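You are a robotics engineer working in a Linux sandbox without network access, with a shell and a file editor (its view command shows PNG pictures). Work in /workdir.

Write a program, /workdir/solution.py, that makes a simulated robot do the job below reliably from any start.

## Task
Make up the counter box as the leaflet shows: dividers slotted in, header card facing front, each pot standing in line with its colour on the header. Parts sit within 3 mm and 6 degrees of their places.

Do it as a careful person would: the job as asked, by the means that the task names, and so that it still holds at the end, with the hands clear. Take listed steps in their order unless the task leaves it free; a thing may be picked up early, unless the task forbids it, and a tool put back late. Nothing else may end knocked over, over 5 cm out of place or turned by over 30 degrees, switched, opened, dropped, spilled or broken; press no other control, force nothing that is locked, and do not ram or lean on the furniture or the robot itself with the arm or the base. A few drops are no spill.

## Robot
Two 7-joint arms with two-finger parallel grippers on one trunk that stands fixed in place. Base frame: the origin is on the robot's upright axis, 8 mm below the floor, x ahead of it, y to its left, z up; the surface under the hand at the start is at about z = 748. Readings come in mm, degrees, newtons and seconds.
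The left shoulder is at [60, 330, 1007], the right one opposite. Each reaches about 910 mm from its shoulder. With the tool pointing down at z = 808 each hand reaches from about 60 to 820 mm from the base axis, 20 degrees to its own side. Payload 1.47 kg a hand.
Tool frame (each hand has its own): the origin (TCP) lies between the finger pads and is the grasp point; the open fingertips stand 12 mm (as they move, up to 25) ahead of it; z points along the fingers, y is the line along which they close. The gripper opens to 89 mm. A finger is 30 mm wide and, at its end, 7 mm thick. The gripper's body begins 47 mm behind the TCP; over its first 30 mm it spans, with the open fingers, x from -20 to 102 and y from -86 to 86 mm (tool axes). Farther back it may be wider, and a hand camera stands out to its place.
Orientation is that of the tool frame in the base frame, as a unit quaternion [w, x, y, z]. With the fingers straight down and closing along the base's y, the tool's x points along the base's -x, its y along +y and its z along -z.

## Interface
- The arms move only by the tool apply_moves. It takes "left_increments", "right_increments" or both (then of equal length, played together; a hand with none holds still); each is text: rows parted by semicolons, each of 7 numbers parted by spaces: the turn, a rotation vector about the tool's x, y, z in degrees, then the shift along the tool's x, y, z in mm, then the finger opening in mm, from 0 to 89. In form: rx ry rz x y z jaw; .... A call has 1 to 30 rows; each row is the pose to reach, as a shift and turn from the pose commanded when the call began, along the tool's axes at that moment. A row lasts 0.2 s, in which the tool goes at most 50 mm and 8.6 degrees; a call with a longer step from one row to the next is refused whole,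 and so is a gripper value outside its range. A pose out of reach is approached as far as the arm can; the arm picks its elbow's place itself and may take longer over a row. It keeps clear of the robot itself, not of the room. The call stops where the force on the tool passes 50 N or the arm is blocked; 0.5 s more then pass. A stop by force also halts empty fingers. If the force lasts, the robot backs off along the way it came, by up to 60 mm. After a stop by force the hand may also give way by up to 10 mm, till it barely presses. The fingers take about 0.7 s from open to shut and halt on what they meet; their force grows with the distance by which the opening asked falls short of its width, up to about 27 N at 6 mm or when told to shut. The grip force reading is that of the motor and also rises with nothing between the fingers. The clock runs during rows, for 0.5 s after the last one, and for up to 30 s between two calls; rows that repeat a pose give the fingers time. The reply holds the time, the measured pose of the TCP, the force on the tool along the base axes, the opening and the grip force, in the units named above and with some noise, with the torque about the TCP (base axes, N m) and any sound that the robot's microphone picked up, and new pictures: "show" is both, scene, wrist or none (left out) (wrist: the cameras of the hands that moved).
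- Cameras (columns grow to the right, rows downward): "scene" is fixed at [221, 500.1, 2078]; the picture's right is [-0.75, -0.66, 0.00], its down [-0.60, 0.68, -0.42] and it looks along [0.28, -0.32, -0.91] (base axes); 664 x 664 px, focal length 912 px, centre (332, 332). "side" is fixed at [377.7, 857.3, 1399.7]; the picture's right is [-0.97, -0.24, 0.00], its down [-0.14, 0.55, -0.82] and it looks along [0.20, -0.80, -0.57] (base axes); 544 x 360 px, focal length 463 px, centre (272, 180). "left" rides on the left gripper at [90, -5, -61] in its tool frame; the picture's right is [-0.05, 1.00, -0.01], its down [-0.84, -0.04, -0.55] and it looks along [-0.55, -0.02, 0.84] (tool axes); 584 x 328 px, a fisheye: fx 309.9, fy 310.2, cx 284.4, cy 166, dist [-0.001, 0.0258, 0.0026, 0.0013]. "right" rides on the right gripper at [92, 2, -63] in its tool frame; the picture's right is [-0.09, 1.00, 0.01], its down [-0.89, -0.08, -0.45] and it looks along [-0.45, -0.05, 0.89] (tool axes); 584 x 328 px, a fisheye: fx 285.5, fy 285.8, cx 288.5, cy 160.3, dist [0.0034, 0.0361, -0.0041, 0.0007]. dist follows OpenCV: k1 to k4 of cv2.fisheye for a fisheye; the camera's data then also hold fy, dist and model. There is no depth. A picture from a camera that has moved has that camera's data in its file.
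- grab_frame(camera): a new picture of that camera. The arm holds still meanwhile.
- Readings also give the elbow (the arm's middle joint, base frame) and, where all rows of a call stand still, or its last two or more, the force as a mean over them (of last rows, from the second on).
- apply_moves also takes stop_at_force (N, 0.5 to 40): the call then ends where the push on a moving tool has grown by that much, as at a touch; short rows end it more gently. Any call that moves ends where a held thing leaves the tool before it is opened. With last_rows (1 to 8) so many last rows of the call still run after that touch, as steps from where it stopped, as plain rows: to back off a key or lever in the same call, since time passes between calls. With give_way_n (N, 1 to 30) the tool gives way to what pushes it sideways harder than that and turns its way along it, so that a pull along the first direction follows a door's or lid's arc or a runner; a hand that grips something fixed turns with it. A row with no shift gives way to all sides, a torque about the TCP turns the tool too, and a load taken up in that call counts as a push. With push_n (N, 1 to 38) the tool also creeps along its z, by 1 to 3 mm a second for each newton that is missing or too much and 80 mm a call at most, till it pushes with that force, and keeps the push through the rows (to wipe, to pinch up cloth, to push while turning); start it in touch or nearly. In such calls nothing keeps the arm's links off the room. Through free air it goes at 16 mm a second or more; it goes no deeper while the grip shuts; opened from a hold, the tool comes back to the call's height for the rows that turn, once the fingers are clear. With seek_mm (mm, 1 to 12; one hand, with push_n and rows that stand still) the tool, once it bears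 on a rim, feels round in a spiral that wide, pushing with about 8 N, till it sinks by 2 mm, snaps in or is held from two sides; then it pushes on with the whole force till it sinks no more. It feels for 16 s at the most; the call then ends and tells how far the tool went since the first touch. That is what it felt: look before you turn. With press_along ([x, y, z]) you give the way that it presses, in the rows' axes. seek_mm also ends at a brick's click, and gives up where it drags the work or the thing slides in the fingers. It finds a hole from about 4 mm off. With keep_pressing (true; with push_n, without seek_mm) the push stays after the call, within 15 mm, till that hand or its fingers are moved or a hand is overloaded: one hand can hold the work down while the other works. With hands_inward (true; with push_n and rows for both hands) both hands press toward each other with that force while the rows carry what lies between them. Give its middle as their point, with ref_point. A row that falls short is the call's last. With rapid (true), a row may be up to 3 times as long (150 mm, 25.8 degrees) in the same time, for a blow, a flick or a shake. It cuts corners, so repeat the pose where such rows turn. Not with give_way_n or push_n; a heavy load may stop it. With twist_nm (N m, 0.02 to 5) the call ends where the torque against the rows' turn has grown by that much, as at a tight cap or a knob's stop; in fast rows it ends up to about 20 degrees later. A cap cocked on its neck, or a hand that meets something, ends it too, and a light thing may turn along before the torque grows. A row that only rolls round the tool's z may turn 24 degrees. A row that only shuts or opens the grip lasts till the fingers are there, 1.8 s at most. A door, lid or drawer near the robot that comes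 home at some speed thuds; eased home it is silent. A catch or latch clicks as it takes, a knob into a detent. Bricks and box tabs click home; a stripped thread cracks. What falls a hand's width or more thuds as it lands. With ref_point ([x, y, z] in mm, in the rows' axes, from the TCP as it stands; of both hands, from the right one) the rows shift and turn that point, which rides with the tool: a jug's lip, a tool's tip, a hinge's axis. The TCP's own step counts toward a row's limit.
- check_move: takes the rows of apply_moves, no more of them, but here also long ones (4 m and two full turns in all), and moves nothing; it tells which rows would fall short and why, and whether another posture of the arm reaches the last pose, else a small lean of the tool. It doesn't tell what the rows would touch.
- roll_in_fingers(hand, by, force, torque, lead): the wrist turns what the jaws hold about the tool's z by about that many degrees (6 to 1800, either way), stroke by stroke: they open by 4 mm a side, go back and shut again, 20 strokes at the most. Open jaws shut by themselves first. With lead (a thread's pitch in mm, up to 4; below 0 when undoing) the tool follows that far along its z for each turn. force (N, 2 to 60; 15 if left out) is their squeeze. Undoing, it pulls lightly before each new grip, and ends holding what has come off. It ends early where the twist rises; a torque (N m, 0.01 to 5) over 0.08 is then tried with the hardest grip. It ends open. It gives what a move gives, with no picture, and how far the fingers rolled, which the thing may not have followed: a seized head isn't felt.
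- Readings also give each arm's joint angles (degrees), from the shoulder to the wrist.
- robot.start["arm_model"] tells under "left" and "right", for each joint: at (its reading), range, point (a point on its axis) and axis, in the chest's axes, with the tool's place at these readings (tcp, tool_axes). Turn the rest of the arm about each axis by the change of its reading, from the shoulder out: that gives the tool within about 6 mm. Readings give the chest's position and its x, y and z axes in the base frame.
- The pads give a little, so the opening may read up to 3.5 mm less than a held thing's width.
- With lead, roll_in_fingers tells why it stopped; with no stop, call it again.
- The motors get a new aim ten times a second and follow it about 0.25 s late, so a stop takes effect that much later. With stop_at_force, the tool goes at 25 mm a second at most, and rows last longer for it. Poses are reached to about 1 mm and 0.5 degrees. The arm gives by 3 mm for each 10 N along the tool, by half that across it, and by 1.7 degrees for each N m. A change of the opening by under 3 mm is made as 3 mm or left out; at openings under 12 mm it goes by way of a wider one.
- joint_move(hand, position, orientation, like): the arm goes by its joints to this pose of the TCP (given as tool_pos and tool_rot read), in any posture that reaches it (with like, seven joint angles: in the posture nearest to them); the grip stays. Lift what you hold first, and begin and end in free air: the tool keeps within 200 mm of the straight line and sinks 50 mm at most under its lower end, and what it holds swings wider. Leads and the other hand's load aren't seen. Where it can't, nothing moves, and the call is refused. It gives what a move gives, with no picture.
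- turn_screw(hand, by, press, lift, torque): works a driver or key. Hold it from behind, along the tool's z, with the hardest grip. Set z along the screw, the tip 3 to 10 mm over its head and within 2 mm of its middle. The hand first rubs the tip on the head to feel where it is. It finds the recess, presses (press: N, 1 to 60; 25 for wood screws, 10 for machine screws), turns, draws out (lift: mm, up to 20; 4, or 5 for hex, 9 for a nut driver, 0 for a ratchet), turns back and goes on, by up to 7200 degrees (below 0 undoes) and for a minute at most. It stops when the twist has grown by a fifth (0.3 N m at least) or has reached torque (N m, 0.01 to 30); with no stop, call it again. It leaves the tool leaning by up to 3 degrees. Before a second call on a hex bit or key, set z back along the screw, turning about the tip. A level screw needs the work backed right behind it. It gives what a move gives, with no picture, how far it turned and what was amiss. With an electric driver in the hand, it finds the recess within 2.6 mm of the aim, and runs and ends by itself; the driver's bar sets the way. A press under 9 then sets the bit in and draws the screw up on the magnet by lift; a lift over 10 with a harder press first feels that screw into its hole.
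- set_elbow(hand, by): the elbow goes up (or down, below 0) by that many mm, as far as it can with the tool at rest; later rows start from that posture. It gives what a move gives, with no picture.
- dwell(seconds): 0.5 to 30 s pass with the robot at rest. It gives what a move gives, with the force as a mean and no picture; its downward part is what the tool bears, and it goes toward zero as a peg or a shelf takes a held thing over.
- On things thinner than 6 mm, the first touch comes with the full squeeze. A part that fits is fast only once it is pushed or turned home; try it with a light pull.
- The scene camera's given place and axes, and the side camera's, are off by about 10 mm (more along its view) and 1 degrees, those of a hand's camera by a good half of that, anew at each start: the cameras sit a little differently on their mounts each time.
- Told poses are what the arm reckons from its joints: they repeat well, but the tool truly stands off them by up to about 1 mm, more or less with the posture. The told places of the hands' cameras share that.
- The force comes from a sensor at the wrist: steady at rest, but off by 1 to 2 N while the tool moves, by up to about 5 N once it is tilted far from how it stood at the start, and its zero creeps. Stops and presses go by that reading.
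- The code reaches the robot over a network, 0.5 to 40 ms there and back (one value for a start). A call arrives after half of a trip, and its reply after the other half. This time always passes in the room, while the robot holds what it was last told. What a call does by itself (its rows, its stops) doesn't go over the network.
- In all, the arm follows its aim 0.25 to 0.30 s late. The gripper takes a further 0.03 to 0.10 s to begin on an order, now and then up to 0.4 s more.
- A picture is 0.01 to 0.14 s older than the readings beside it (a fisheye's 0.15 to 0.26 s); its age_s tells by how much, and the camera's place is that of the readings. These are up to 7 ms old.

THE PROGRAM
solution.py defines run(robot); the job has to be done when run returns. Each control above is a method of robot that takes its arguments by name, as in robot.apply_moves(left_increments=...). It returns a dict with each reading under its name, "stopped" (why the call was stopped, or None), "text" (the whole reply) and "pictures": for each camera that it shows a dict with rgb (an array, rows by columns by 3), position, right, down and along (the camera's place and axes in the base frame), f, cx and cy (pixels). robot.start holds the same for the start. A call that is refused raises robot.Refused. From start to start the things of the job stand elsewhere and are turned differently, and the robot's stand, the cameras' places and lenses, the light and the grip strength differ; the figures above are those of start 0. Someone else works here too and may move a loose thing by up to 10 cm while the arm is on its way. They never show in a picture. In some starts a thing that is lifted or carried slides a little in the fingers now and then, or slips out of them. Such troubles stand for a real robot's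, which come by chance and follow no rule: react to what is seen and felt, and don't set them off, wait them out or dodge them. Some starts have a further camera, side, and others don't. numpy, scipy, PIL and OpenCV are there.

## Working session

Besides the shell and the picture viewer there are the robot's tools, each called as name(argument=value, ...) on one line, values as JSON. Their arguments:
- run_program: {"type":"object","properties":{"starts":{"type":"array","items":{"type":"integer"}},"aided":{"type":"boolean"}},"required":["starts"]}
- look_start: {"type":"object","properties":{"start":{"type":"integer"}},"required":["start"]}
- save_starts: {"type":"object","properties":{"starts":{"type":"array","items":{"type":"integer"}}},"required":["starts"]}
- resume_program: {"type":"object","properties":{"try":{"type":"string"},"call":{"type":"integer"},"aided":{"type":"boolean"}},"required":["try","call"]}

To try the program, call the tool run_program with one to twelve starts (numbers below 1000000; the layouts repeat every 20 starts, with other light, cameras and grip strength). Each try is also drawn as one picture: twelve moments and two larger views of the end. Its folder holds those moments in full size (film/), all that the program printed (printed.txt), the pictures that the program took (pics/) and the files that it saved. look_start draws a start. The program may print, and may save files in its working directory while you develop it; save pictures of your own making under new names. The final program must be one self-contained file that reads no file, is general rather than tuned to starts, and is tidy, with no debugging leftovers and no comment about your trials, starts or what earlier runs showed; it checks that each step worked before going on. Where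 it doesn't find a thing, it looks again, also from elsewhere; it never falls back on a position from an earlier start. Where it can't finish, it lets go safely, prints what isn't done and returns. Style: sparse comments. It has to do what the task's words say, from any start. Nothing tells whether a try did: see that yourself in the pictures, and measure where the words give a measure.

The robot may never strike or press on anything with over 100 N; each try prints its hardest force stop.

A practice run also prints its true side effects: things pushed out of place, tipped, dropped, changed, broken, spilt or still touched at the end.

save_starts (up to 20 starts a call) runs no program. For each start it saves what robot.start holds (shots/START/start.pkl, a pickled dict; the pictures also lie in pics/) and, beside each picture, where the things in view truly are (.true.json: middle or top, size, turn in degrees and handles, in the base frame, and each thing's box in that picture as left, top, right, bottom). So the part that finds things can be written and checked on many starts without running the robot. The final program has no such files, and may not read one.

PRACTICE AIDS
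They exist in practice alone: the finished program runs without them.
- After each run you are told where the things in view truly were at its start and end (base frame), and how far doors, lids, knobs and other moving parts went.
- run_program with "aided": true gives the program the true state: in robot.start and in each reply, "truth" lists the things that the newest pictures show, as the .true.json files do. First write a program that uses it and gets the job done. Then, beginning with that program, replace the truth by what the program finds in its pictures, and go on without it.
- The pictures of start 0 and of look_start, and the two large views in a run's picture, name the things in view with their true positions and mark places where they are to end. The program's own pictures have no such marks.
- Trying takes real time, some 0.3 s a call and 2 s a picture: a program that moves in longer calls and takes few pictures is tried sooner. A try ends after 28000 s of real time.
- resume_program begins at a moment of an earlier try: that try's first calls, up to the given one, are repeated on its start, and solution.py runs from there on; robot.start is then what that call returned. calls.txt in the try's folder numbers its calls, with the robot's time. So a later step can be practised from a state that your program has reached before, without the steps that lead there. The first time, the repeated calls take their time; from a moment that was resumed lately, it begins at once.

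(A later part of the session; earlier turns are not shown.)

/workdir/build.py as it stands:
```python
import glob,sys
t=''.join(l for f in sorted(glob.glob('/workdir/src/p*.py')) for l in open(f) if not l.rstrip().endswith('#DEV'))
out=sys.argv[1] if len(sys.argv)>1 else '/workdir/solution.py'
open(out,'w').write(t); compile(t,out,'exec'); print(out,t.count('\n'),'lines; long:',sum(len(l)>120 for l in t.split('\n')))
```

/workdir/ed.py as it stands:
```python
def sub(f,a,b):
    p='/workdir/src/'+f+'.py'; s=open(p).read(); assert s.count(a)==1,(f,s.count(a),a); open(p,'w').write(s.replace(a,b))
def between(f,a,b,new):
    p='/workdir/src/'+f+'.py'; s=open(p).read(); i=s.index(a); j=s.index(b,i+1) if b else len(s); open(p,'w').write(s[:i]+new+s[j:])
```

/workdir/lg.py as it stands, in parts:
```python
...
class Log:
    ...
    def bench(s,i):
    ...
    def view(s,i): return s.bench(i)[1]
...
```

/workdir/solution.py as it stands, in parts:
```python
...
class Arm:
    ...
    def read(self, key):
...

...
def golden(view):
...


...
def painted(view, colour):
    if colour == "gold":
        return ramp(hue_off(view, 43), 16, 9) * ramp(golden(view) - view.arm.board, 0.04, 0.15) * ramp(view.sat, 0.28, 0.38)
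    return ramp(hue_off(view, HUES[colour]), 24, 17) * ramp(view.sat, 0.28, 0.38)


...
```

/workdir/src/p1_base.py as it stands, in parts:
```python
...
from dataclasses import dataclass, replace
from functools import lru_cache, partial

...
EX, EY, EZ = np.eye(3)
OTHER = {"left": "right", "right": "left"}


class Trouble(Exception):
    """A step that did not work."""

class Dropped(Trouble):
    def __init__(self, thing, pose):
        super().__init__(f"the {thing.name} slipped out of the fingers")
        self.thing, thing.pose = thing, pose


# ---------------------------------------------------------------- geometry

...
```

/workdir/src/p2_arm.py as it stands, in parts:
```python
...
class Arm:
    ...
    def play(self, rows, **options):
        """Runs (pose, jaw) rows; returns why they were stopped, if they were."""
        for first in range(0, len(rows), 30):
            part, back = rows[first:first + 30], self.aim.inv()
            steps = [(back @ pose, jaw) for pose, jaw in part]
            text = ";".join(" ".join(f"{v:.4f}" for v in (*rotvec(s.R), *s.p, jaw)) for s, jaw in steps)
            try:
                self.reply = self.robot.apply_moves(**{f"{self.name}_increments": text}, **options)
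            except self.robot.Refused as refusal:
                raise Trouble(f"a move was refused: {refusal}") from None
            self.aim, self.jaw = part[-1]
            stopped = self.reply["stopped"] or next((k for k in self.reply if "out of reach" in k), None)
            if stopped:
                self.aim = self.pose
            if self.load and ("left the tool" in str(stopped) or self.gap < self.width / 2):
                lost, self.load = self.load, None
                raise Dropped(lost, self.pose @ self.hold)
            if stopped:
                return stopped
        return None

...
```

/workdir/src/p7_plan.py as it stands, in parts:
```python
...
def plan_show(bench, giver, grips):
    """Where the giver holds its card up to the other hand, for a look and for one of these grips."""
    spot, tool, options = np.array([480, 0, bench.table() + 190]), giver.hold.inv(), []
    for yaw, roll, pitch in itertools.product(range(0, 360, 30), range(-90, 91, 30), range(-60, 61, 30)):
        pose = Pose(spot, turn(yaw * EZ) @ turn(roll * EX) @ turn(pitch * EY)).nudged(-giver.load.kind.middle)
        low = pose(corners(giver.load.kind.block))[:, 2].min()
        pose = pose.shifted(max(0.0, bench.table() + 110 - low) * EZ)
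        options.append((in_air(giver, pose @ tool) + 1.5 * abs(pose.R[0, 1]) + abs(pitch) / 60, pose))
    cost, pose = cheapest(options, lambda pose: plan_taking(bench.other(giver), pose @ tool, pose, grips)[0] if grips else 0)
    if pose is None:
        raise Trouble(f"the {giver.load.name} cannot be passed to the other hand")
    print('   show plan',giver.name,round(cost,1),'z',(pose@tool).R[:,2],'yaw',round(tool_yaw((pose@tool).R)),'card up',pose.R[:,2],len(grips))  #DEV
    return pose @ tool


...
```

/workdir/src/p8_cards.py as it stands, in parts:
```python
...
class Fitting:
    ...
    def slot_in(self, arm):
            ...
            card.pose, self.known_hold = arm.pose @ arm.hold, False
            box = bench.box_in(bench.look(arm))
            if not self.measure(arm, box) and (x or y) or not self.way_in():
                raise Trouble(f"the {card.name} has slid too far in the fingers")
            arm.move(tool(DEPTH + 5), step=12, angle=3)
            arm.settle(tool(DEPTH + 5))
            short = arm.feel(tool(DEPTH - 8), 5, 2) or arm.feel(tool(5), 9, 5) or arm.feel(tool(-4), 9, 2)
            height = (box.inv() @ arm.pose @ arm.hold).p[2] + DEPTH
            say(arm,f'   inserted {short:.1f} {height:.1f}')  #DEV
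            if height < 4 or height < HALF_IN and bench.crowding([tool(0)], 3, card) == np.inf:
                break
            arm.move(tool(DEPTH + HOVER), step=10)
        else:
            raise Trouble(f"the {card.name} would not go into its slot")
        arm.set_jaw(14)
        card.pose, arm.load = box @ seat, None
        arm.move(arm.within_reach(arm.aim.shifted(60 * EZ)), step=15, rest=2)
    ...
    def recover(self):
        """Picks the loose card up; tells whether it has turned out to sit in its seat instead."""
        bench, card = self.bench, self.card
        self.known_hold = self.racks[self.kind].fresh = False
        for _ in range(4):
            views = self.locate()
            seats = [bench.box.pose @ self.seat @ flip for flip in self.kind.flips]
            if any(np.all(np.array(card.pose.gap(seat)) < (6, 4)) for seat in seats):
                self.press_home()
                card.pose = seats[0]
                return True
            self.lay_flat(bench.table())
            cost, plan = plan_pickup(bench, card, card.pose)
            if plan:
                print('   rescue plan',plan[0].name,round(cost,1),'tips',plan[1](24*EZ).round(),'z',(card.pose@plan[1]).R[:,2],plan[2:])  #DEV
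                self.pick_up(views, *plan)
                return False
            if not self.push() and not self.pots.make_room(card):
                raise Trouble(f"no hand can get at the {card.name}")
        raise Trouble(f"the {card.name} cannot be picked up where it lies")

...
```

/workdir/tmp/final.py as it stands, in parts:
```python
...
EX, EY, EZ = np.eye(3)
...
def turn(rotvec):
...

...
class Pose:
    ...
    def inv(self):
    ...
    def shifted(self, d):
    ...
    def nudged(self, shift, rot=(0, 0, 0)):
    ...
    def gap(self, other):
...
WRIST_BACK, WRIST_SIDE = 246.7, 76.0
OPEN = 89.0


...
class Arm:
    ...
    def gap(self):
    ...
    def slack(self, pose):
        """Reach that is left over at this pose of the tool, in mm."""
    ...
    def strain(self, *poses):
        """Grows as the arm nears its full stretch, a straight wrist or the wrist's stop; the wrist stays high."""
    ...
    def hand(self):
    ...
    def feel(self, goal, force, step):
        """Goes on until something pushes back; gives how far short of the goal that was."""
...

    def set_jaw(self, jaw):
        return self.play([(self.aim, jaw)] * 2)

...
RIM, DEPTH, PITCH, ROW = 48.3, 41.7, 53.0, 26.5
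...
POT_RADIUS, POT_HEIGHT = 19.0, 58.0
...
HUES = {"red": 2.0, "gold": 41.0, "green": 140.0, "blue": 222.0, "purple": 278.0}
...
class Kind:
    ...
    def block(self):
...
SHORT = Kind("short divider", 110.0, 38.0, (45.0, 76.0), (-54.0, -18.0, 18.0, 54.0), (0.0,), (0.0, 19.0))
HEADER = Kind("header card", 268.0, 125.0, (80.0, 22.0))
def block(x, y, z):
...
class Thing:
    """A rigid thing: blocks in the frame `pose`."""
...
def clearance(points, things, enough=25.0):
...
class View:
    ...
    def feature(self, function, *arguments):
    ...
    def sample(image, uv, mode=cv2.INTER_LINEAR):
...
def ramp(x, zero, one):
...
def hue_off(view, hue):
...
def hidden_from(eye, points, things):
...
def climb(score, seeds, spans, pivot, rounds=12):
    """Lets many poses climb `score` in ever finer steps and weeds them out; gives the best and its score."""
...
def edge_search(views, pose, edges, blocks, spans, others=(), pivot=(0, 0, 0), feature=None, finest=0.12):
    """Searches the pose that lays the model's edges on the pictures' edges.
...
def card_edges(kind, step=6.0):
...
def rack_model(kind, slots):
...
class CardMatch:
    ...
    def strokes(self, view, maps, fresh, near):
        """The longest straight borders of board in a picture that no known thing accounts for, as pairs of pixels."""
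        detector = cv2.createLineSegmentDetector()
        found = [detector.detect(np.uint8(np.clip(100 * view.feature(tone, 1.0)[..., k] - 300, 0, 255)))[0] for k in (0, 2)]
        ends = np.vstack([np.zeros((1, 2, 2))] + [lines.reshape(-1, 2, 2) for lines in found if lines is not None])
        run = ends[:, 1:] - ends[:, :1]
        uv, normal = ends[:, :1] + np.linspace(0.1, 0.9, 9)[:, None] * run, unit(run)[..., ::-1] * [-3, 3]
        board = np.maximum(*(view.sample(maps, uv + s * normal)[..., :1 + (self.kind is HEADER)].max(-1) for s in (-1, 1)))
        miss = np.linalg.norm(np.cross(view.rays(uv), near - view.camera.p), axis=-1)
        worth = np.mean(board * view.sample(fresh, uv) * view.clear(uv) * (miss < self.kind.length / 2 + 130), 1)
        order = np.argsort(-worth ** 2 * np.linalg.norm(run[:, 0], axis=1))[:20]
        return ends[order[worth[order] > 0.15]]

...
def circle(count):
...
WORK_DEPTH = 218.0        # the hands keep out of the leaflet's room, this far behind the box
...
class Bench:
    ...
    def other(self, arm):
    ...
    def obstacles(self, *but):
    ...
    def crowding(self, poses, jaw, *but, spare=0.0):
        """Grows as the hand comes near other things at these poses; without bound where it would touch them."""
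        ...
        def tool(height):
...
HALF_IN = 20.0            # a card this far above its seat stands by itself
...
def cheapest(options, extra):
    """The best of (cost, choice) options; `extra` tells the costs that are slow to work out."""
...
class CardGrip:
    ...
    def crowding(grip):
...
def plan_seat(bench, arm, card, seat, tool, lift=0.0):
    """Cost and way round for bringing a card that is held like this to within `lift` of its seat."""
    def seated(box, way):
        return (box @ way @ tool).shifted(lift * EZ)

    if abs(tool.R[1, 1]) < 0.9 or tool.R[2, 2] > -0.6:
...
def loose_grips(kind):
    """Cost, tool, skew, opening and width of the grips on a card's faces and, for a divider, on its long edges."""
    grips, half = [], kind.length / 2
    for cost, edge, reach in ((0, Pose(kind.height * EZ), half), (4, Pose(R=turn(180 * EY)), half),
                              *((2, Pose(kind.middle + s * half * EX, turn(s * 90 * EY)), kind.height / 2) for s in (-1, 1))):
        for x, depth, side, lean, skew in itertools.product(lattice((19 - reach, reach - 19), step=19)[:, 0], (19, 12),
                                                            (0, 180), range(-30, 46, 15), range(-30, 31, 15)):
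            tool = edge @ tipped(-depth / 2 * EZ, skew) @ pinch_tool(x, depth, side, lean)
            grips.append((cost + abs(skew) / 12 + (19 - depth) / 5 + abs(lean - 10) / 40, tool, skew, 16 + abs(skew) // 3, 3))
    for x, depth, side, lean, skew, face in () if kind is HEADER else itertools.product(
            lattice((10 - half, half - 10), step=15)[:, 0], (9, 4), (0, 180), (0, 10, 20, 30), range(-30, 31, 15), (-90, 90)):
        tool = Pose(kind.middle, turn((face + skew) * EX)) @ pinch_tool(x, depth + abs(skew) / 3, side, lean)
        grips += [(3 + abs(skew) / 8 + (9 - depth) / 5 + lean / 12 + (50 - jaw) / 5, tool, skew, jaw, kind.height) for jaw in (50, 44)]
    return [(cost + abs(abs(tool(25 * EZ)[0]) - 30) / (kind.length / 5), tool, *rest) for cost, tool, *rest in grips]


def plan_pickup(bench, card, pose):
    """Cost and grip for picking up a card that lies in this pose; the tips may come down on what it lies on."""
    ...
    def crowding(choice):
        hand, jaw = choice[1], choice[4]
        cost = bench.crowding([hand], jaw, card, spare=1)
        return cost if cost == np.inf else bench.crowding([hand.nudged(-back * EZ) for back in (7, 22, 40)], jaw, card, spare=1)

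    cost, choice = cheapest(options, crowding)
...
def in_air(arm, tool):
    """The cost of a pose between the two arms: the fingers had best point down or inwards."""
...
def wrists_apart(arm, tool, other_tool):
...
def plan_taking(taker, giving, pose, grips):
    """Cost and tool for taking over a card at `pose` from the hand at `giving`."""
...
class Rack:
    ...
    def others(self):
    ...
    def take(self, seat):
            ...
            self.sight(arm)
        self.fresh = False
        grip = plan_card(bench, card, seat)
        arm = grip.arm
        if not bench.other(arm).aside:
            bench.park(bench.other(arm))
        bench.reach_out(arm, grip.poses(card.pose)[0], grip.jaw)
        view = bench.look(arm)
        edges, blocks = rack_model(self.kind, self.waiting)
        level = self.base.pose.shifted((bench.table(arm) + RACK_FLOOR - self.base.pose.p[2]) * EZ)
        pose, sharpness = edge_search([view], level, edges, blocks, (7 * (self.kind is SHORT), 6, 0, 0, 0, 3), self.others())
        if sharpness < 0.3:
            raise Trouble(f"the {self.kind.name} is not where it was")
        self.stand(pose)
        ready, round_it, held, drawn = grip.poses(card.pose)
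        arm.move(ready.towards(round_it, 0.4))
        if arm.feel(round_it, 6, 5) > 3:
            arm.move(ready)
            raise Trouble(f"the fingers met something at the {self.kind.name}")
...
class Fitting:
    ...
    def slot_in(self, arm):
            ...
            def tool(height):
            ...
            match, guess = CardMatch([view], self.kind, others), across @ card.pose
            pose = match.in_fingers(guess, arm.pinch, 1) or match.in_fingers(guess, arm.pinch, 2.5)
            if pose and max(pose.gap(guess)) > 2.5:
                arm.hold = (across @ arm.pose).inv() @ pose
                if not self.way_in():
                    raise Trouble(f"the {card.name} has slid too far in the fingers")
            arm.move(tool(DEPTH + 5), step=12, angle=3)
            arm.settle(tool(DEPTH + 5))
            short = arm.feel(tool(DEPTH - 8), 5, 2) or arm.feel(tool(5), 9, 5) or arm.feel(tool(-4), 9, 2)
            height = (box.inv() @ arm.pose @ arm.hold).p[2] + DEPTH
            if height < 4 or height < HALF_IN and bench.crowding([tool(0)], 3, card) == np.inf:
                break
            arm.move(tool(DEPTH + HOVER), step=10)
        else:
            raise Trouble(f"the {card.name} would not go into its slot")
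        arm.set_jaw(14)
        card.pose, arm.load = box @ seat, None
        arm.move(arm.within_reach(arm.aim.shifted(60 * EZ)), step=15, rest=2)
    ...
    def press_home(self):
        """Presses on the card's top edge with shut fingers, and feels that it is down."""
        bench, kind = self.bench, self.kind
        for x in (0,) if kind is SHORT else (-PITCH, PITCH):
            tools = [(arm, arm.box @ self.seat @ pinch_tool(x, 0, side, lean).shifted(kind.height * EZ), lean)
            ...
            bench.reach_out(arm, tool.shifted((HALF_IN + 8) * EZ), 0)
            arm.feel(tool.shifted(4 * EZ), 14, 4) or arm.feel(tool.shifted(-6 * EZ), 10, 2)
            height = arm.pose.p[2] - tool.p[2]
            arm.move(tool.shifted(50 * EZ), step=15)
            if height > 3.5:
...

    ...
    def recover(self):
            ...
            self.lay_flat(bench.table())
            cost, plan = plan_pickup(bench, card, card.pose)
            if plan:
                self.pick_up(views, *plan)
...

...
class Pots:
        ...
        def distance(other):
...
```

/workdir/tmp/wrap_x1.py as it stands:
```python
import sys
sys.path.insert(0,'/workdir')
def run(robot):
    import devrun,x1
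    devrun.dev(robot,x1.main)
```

View /workdir/runs/024_start1005/film.png

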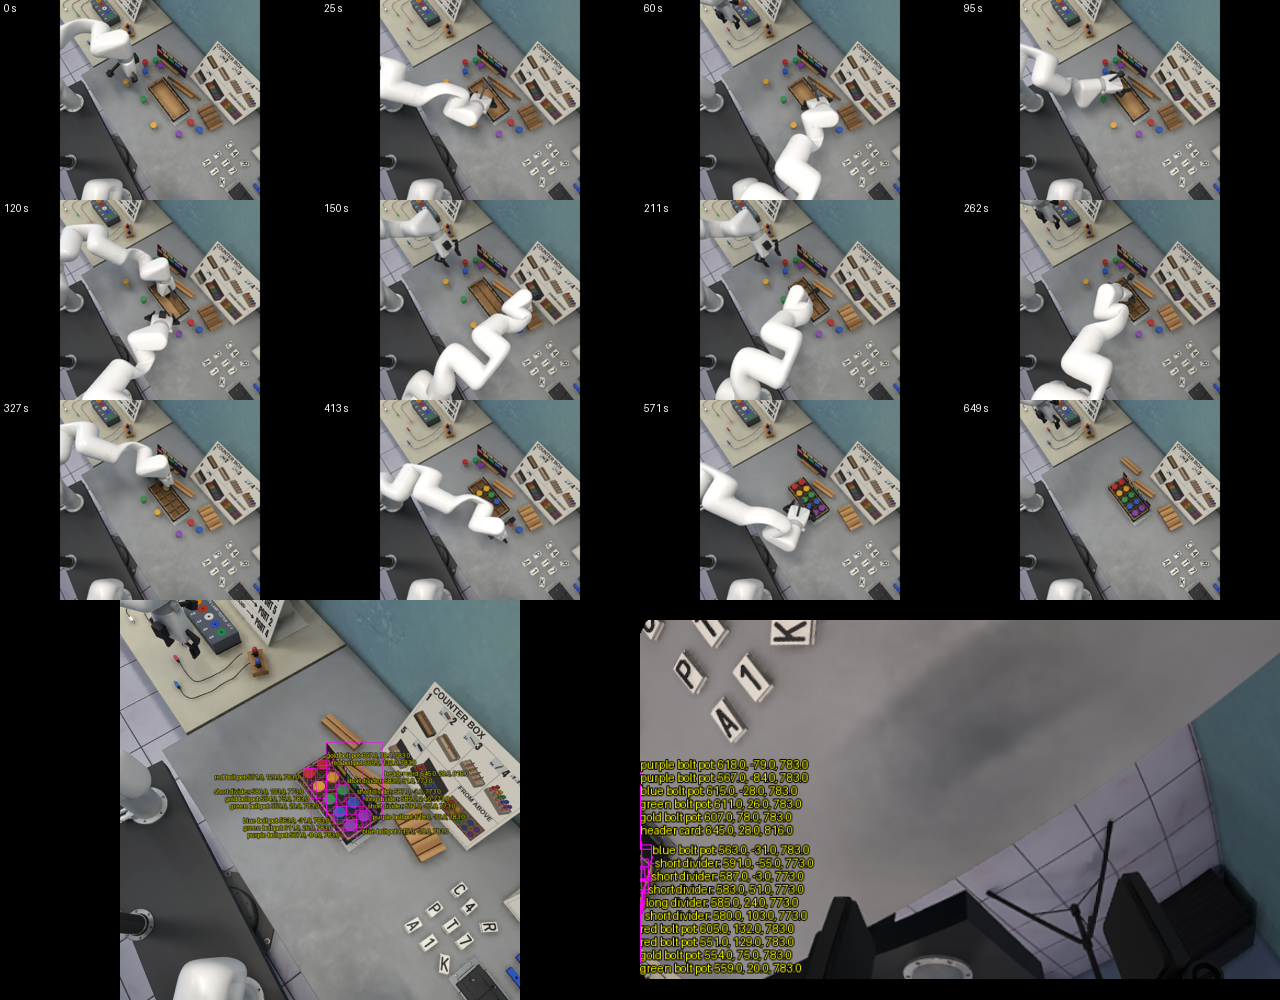

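```bash
cd /workdir && ls runs/024_start1005/pics | head -30; ls runs/024_start1005/film; ls tmp/*.png | head -50; ls pics | head
```

```text
000_left.json
000_left.png
000_right.json
000_right.png
000_scene.json
000_scene.png
000_side.json
000_side.png
008_left.json
008_left.png
012_left.json
012_left.png
017_left.json
017_left.png
021_left.json
021_left.png
026_left.json
026_left.png
031_left.json
031_left.png
035_left.json
035_left.png
038_left.json
038_left.png
045_right.json
045_right.png
048_right.json
048_right.png
053_right.json
053_right.png
00_0s.png
01_25s.png
02_60s.png
03_95s.png
04_120s.png
05_150s.png
06_211s.png
07_262s.png
08_327s.png
09_413s.png
10_571s.png
11_649s.png
tmp/a.png
tmp/b.png
tmp/s0.png
tmp/s1.png
tmp/s2.png
tmp/s3.png
```

```bash
cd /workdir && python -c "
import cv2,numpy as np
im=cv2.imread('runs/024_start1005/film/11_649s.png'); print(im.shape)
s=im.shape[1]/400
src=np.float32([[315,83],[400+22,83+106],[362,250],[258,152]])*s
dst=np.float32([[30,30],[1130,30],[1130,780],[30,780]])
o=cv2.warpPerspective(im,cv2.getPerspectiveTransform(src,dst),(1160,810),flags=cv2.INTER_CUBIC)
cv2.imwrite('tmp/leaf1.png',o)
"
```

```text
(400, 640, 3)
```

View /workdir/tmp/leaf1.png

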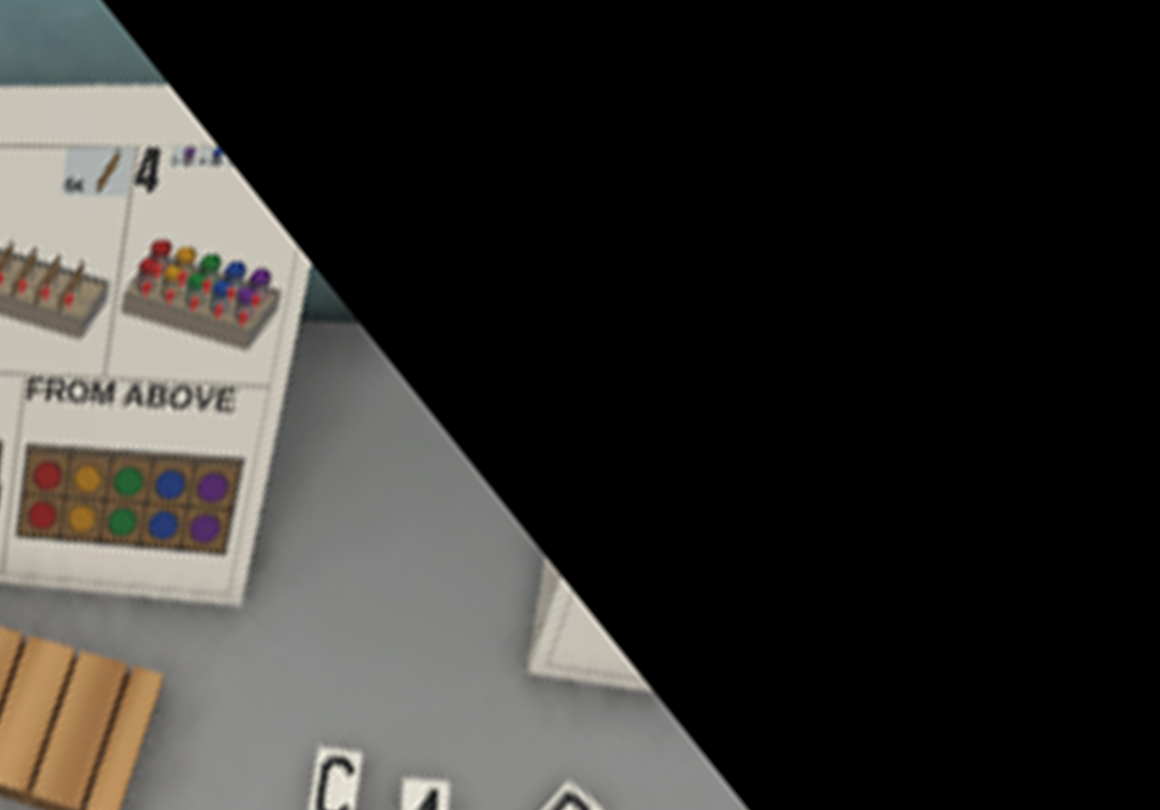

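```bash
cd /workdir && cp solution.py tmp/final_v1.py && grep -n '.\{121,\}' src/*.py | grep -v '#DEV$' && python - <<'EOF'
import ast,re,collections
s=open('/workdir/solution.py').read(); t=ast.parse(s)
names=collections.Counter(re.findall(r'[A-Za-z_]\w*',s))
for n in ast.walk(t):
    if isinstance(n,(ast.FunctionDef,ast.ClassDef)) and names[n.name]<2: print('unused def',n.name)
    if isinstance(n,ast.FunctionDef):
        st={x.id for x in ast.walk(n) if isinstance(x,ast.Name) and isinstance(x.ctx,ast.Store)}
        ld={x.id for x in ast.walk(n) if isinstance(x,ast.Name) and isinstance(x.ctx,ast.Load)}
        ar={a.arg for a in n.args.args}
        for k in (st|ar)-ld-{'_','self'}: print('unused local',n.name,k)
for n in t.body:
    if isinstance(n,ast.Assign):
        for x in ast.walk(n):
            if isinstance(x,ast.Name) and isinstance(x.ctx,ast.Store) and names[x.id]<2: print('unused const',x.id)
    if isinstance(n,(ast.Import,ast.ImportFrom)):
        for a in n.names:
            if names[a.asname or a.name]<2: print('unused import',a.name)
EOF
```

```text
src/p4_match.py:54:        return ramp(hue_off(view, 43), 16, 9) * ramp(golden(view) - view.arm.board, 0.04, 0.15) * ramp(view.sat, 0.28, 0.38)
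src/p5_find.py:110:            tones = [view.sample(view.feature(tone, width), at) for at in (uv - normal, uv + normal, (uv + deep) / 2, deep)]
src/p5_find.py:151:        return climb(sharpness, [pose], free * np.array([0.7, 0.7, 0.7, 1.5, 80 / kind.length, 80 / kind.length]), kind.middle)[0]
src/p5_find.py:165:        found = [detector.detect(np.uint8(np.clip(100 * view.feature(tone, 1.0)[..., k] - 300, 0, 255)))[0] for k in (0, 2)]
src/p5_find.py:169:        board = np.maximum(*(view.sample(maps, uv + s * normal)[..., :1 + (self.kind is HEADER)].max(-1) for s in (-1, 1)))
src/p5_find.py:204:        return ways[np.argmax(agreed - [(way.gap(before)[1] - 90 * way.R[:, 0] @ before.R[:, 0]) / 200 for way in ways])]
src/p5_find.py:261:    for radius, z, side, least in ((18.45, 57.2, -1, 0), (18.45, 46.3, 1, 0), (17.8, 36.5, -1, 0.3), (17.8, 30.7, 1, 0.3)):
src/p5_find.py:319:    return [np.array([x, y, z]) for _, x, y, z in sorted(peaks, reverse=True) if np.hypot(x - 60, abs(y) - 330) < 880][:14]
src/p5_find.py:348:    for starts, spans, liking in (([standing] if standing else [], (4, 4, 0, 0, 0, 0), 1.2), (seeds, (6, 6, 6, 12, 12, 0), 1)):
src/p6_bench.py:33:        backdrop = Thing("backdrop", self.box.pose.nudged((WORK_DEPTH, 0, -RIM), 18 * EY), [block((0, 90), (-420, 35), (0, 330))])
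src/p7_plan.py:95:    return cheapest([(arm.strain(seated(arm.box, way), seated(arm.box, way).shifted((DEPTH + 10 - lift) * EZ)), way) for way in ways],
src/p7_plan.py:104:                              *((2, Pose(kind.middle + s * half * EX, turn(s * 90 * EY)), kind.height / 2) for s in (-1, 1))):
src/p7_plan.py:113:        grips += [(3 + abs(skew) / 8 + (9 - depth) / 5 + lean / 12 + (50 - jaw) / 5, tool, skew, jaw, kind.height) for jaw in (50, 44)]
src/p7_plan.py:129:        return cost if cost == np.inf else bench.crowding([hand.nudged(-back * EZ) for back in (7, 22, 40)], jaw, card, spare=1)
src/p7_plan.py:182:            cost = min(10.0, plan_seat(bench, taker, card, seat, tool)[0], plan_seat(bench, taker, card, seat, tool, HALF_IN)[0] + 3)
src/p7_plan.py:189:    return cheapest(grips, lambda tool: in_air(taker, pose @ tool) if wrists_apart(taker, pose @ tool, giving) else np.inf)
src/p7_plan.py:200:    cost, pose = cheapest(options, lambda pose: plan_taking(bench.other(giver), pose @ tool, pose, grips)[0] if grips else 0)
src/p7_plan.py:218:        unseen = hidden_from((pose @ tool)(arm.lens.p - 35 * EZ), pose(15 * circle(6) + POT_HEIGHT * EZ), bench.obstacles(pot))
src/p7_plan.py:241:    leans = [(0, slant)] * int(abs(slant) < 64) + [(6, np.clip(slant - 90 * np.sign(slant), -35, 50))] * int(abs(slant) > 40)
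src/p8_cards.py:42:        pose, sharpness = edge_search(views, self.base.pose, *rack_model(self.kind, self.waiting), (12, 12, 0, 0, 0, 6), self.others())
src/p8_cards.py:74:        pose, sharpness = edge_search([view], level, edges, blocks, (7 * (self.kind is SHORT), 6, 0, 0, 0, 3), self.others())
src/p8_cards.py:134:        passing = [replace(thing, pose=pose @ hold) for pose in way for thing, hold in ((arm.hand, Pose()), (arm.load, arm.hold))]
src/p8_cards.py:143:            if helper.slack(pose) > 15 and clearance(points, bench.obstacles()) > 20 and clearance(points, passing, 70) > 55:
src/p8_cards.py:194:        pose, sharpness = edge_search([view], across @ card.pose, card_edges(self.kind, 4), card.blocks, (0, 0, 6, 0, 3, 0), others)
src/p9_pots.py:176:        return any(map(self.rescue, sorted((pot for pot in self.all if pot is not thing and distance(pot) < 80), key=distance)))
unused local plan_show cost
unused def __matmul__
unused def __call__
unused local slot_in short
unused local recover cost
unused import partial
unused const OTHER
```

```bash
cd /workdir && cp -r src tmp/src_v1 && python - <<'EOF'
from ed import *
sub('p1_base','from functools import lru_cache, partial','from functools import lru_cache')
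sub('p1_base','OTHER = {"left": "right", "right": "left"}\n','')
between('p1_base','class Dropped(Trouble):','# ---------------------------------------------------------------- geometry','')
sub('p2_arm','''                lost, self.load = self.load, None
                raise Dropped(lost, self.pose @ self.hold)''','''                lost, self.load = self.load, None
                lost.pose = self.pose @ self.hold
                raise Trouble(f"the {lost.name} slipped out of the fingers")''')
EOF
grep -n "Dropped\|\.thing\b" src/*.py *.py | grep -v "^solution"
```

```text
x1.py:12:    print('TEST drop',thing.name,n,len(path)); raise Dropped(thing,self.pose@self.hold)
```

```bash
cd /workdir && sed -i 's/raise Dropped(thing,self.pose@self.hold)/thing.pose=self.pose@self.hold; raise Trouble("test drop")/' x1.py && python - <<'EOF'
from ed import *
sub('p4_match','''    if colour == "gold":
        return ramp(hue_off(view, 43), 16, 9) * ramp(golden(view) - view.arm.board, 0.04, 0.15) * ramp(view.sat, 0.28, 0.38)
    return ramp(hue_off(view, HUES[colour]), 24, 17) * ramp(view.sat, 0.28, 0.38)
''','''    saturated = ramp(view.sat, 0.28, 0.38)
    if colour == "gold":
        return ramp(hue_off(view, 43), 16, 9) * ramp(golden(view) - view.arm.board, 0.04, 0.15) * saturated
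    return ramp(hue_off(view, HUES[colour]), 24, 17) * saturated
''')
sub('p5_find','''            tones = [view.sample(view.feature(tone, width), at) for at in (uv - normal, uv + normal, (uv + deep) / 2, deep)]
''','''            tones = [view.sample(view.feature(tone, width), at)
                     for at in (uv - normal, uv + normal, (uv + deep) / 2, deep)]
''')
sub('p5_find','''        return climb(sharpness, [pose], free * np.array([0.7, 0.7, 0.7, 1.5, 80 / kind.length, 80 / kind.length]), kind.middle)[0]
''','''        spans = free * np.array([0.7, 0.7, 0.7, 1.5, 80 / kind.length, 80 / kind.length])
        return climb(sharpness, [pose], spans, kind.middle)[0]
''')
sub('p5_find','''        detector = cv2.createLineSegmentDetector()
        found = [detector.detect(np.uint8(np.clip(100 * view.feature(tone, 1.0)[..., k] - 300, 0, 255)))[0] for k in (0, 2)]
''','''        image = np.clip(100 * view.feature(tone, 1.0) - 300, 0, 255)
        found = [cv2.createLineSegmentDetector().detect(np.uint8(image[..., k]))[0] for k in (0, 2)]
''')
sub('p5_find','''        board = np.maximum(*(view.sample(maps, uv + s * normal)[..., :1 + (self.kind is HEADER)].max(-1) for s in (-1, 1)))
''','''        shades = 2 if self.kind is HEADER else 1
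        board = np.maximum(*(view.sample(maps, uv + s * normal)[..., :shades].max(-1) for s in (-1, 1)))
''')
sub('p5_find','''        return ways[np.argmax(agreed - [(way.gap(before)[1] - 90 * way.R[:, 0] @ before.R[:, 0]) / 200 for way in ways])]
''','''        turned = np.array([way.gap(before)[1] - 90 * way.R[:, 0] @ before.R[:, 0] for way in ways])
        return ways[np.argmax(agreed - turned / 200)]
''')
sub('p5_find','''    for radius, z, side, least in ((18.45, 57.2, -1, 0), (18.45, 46.3, 1, 0), (17.8, 36.5, -1, 0.3), (17.8, 30.7, 1, 0.3)):
''','''    for radius, z, side, least in ((18.45, 57.2, -1, 0), (18.45, 46.3, 1, 0),
                                   (17.8, 36.5, -1, 0.3), (17.8, 30.7, 1, 0.3)):
''')
sub('p5_find','''    return [np.array([x, y, z]) for _, x, y, z in sorted(peaks, reverse=True) if np.hypot(x - 60, abs(y) - 330) < 880][:14]
''','''    peaks.sort(reverse=True)
    return [np.array([x, y, z]) for _, x, y, z in peaks if np.hypot(*([x, abs(y)] - SHOULDER)) < REACH][:14]
''')
sub('p2_arm','''OPEN = 89.0
''','''SHOULDER, REACH = np.array([60.0, 330.0]), 880.0
OPEN = 89.0
''')
sub('p5_find','''    for starts, spans, liking in (([standing] if standing else [], (4, 4, 0, 0, 0, 0), 1.2), (seeds, (6, 6, 6, 12, 12, 0), 1)):
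''','''    for starts, spans, liking in (([standing] if standing else [], (4, 4, 0, 0, 0, 0), 1.2),
                                  (seeds, (6, 6, 6, 12, 12, 0), 1)):
''')
sub('p6_bench','''        backdrop = Thing("backdrop", self.box.pose.nudged((WORK_DEPTH, 0, -RIM), 18 * EY), [block((0, 90), (-420, 35), (0, 330))])
''','''        backdrop = Thing("backdrop", self.box.pose.nudged((WORK_DEPTH, 0, -RIM), 18 * EY),
                         [block((0, 90), (-420, 35), (0, 330))])
''')
sub('p7_plan','''    def seated(box, way):
        return (box @ way @ tool).shifted(lift * EZ)
''','''    def seated(box, way, height=lift):
        return (box @ way @ tool).shifted(height * EZ)
''')
sub('p7_plan','''seated(arm.box, way).shifted((DEPTH + 10 - lift) * EZ))''','''seated(arm.box, way, DEPTH + 10))''')
sub('p7_plan','''    for cost, edge, reach in ((0, Pose(kind.height * EZ), half), (4, Pose(R=turn(180 * EY)), half),
                              *((2, Pose(kind.middle + s * half * EX, turn(s * 90 * EY)), kind.height / 2) for s in (-1, 1))):
''','''    ends = [(2, Pose(kind.middle + s * half * EX, turn(s * 90 * EY)), kind.height / 2) for s in (-1, 1)]
    for cost, edge, reach in ((0, Pose(kind.height * EZ), half), (4, Pose(R=turn(180 * EY)), half), *ends):
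''')
sub('p7_plan','''        grips += [(3 + abs(skew) / 8 + (9 - depth) / 5 + lean / 12 + (50 - jaw) / 5, tool, skew, jaw, kind.height) for jaw in (50, 44)]
''','''        doubt = 3 + abs(skew) / 8 + (9 - depth) / 5 + lean / 12
        grips += [(doubt + (50 - jaw) / 5, tool, skew, jaw, kind.height) for jaw in (50, 44)]
''')
sub('p7_plan','''        cost = bench.crowding([hand], jaw, card, spare=1)
        return cost if cost == np.inf else bench.crowding([hand.nudged(-back * EZ) for back in (7, 22, 40)], jaw, card, spare=1)
''','''        if bench.crowding([hand], jaw, card, spare=1) == np.inf:
            return np.inf
        return bench.crowding([hand.nudged(-back * EZ) for back in (7, 22, 40)], jaw, card, spare=1)
''')
sub('p7_plan','''            cost = min(10.0, plan_seat(bench, taker, card, seat, tool)[0], plan_seat(bench, taker, card, seat, tool, HALF_IN)[0] + 3)
''','''            cost = min(10.0, plan_seat(bench, taker, card, seat, tool)[0],
                       plan_seat(bench, taker, card, seat, tool, HALF_IN)[0] + 3)
''')
sub('p7_plan','''    return cheapest(grips, lambda tool: in_air(taker, pose @ tool) if wrists_apart(taker, pose @ tool, giving) else np.inf)
''','''    def strain(tool):
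        return in_air(taker, pose @ tool) if wrists_apart(taker, pose @ tool, giving) else np.inf

    return cheapest(grips, strain)
''')
sub('p7_plan','''    cost, pose = cheapest(options, lambda pose: plan_taking(bench.other(giver), pose @ tool, pose, grips)[0] if grips else 0)
''','''    taker = bench.other(giver)
    _, pose = cheapest(options, lambda pose: plan_taking(taker, pose @ tool, pose, grips)[0] if grips else 0)
''')
sub('p7_plan',"giver.name,round(cost,1),","giver.name,")
sub('p7_plan','''        unseen = hidden_from((pose @ tool)(arm.lens.p - 35 * EZ), pose(15 * circle(6) + POT_HEIGHT * EZ), bench.obstacles(pot))
''','''        eye = (pose @ tool)(arm.lens.p - 35 * EZ)
        unseen = hidden_from(eye, pose(15 * circle(6) + POT_HEIGHT * EZ), bench.obstacles(pot))
''')
sub('p7_plan','''    leans = [(0, slant)] * int(abs(slant) < 64) + [(6, np.clip(slant - 90 * np.sign(slant), -35, 50))] * int(abs(slant) > 40)
    options = []
''','''    leans, options = [(0, slant)] if abs(slant) < 64 else [], []
    if abs(slant) > 40:
        leans.append((6, np.clip(slant - 90 * np.sign(slant), -35, 50)))
''')
sub('p8_cards','''        pose, sharpness = edge_search(views, self.base.pose, *rack_model(self.kind, self.waiting), (12, 12, 0, 0, 0, 6), self.others())
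''','''        edges, blocks = rack_model(self.kind, self.waiting)
        pose, sharpness = edge_search(views, self.base.pose, edges, blocks, (12, 12, 0, 0, 0, 6), self.others())
''')
sub('p8_cards','''        pose, sharpness = edge_search([view], level, edges, blocks, (7 * (self.kind is SHORT), 6, 0, 0, 0, 3), self.others())
''','''        spans = (7 if self.kind is SHORT else 0, 6, 0, 0, 0, 3)
        pose, sharpness = edge_search([view], level, edges, blocks, spans, self.others())
''')
sub('p8_cards','''        passing = [replace(thing, pose=pose @ hold) for pose in way for thing, hold in ((arm.hand, Pose()), (arm.load, arm.hold))]
''','''        passing = [replace(thing, pose=pose @ hold)
                   for pose in way for thing, hold in ((arm.hand, Pose()), (arm.load, arm.hold))]
''')
sub('p8_cards','''            if helper.slack(pose) > 15 and clearance(points, bench.obstacles()) > 20 and clearance(points, passing, 70) > 55:
''','''            if (helper.slack(pose) > 15 and clearance(points, bench.obstacles()) > 20
                    and clearance(points, passing, 70) > 55):
''')
sub('p8_cards','''        pose, sharpness = edge_search([view], across @ card.pose, card_edges(self.kind, 4), card.blocks, (0, 0, 6, 0, 3, 0), others)
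        off = (across @ card.pose).inv() @ pose
''','''        home = across @ card.pose
        pose, sharpness = edge_search([view], home, card_edges(self.kind, 4), card.blocks, (0, 0, 6, 0, 3, 0), others)
        off = home.inv() @ pose
''')
sub('p8_cards','''            short = arm.feel(tool(DEPTH - 8), 5, 2) or arm.feel(tool(5), 9, 5) or arm.feel(tool(-4), 9, 2)
''','''            arm.feel_along((tool(DEPTH - 8), 5, 2), (tool(5), 9, 5), (tool(-4), 9, 2))
''')
sub('p8_cards',"inserted {short:.1f} {height:.1f}","inserted 0 {height:.1f}")
sub('p8_cards','''            arm.feel(tool.shifted(4 * EZ), 14, 4) or arm.feel(tool.shifted(-6 * EZ), 10, 2)
''','''            arm.feel_along((tool.shifted(4 * EZ), 14, 4), (tool.shifted(-6 * EZ), 10, 2))
''')
sub('p2_arm','''    def set_jaw(self, jaw):
''','''    def feel_along(self, *stages):
        """Feels through (goal, force, step) stages as far as the first touch."""
        for stage in stages:
            if self.feel(*stage):
                break

    def set_jaw(self, jaw):
''')
sub('p8_cards','''            cost, plan = plan_pickup(bench, card, card.pose)
''','''            _, plan = plan_pickup(bench, card, card.pose)
''')
sub('p8_cards',"plan[0].name,round(cost,1),","plan[0].name,")
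sub('p9_pots','''        return any(map(self.rescue, sorted((pot for pot in self.all if pot is not thing and distance(pot) < 80), key=distance)))
''','''        near = [pot for pot in self.all if pot is not thing and distance(pot) < 80]
        return any(map(self.rescue, sorted(near, key=distance)))
''')
EOF
python build.py tmp/final.py; echo '{"plan":{"short":[1,2,3,4],"pot":[2,6,10],"far":0.6,"push":0},"skip":[]}' > tmp/x1.json; cp tmp/wrap_x1.py solution.py
```

```text
tmp/final.py 2379 lines; long: 0
```

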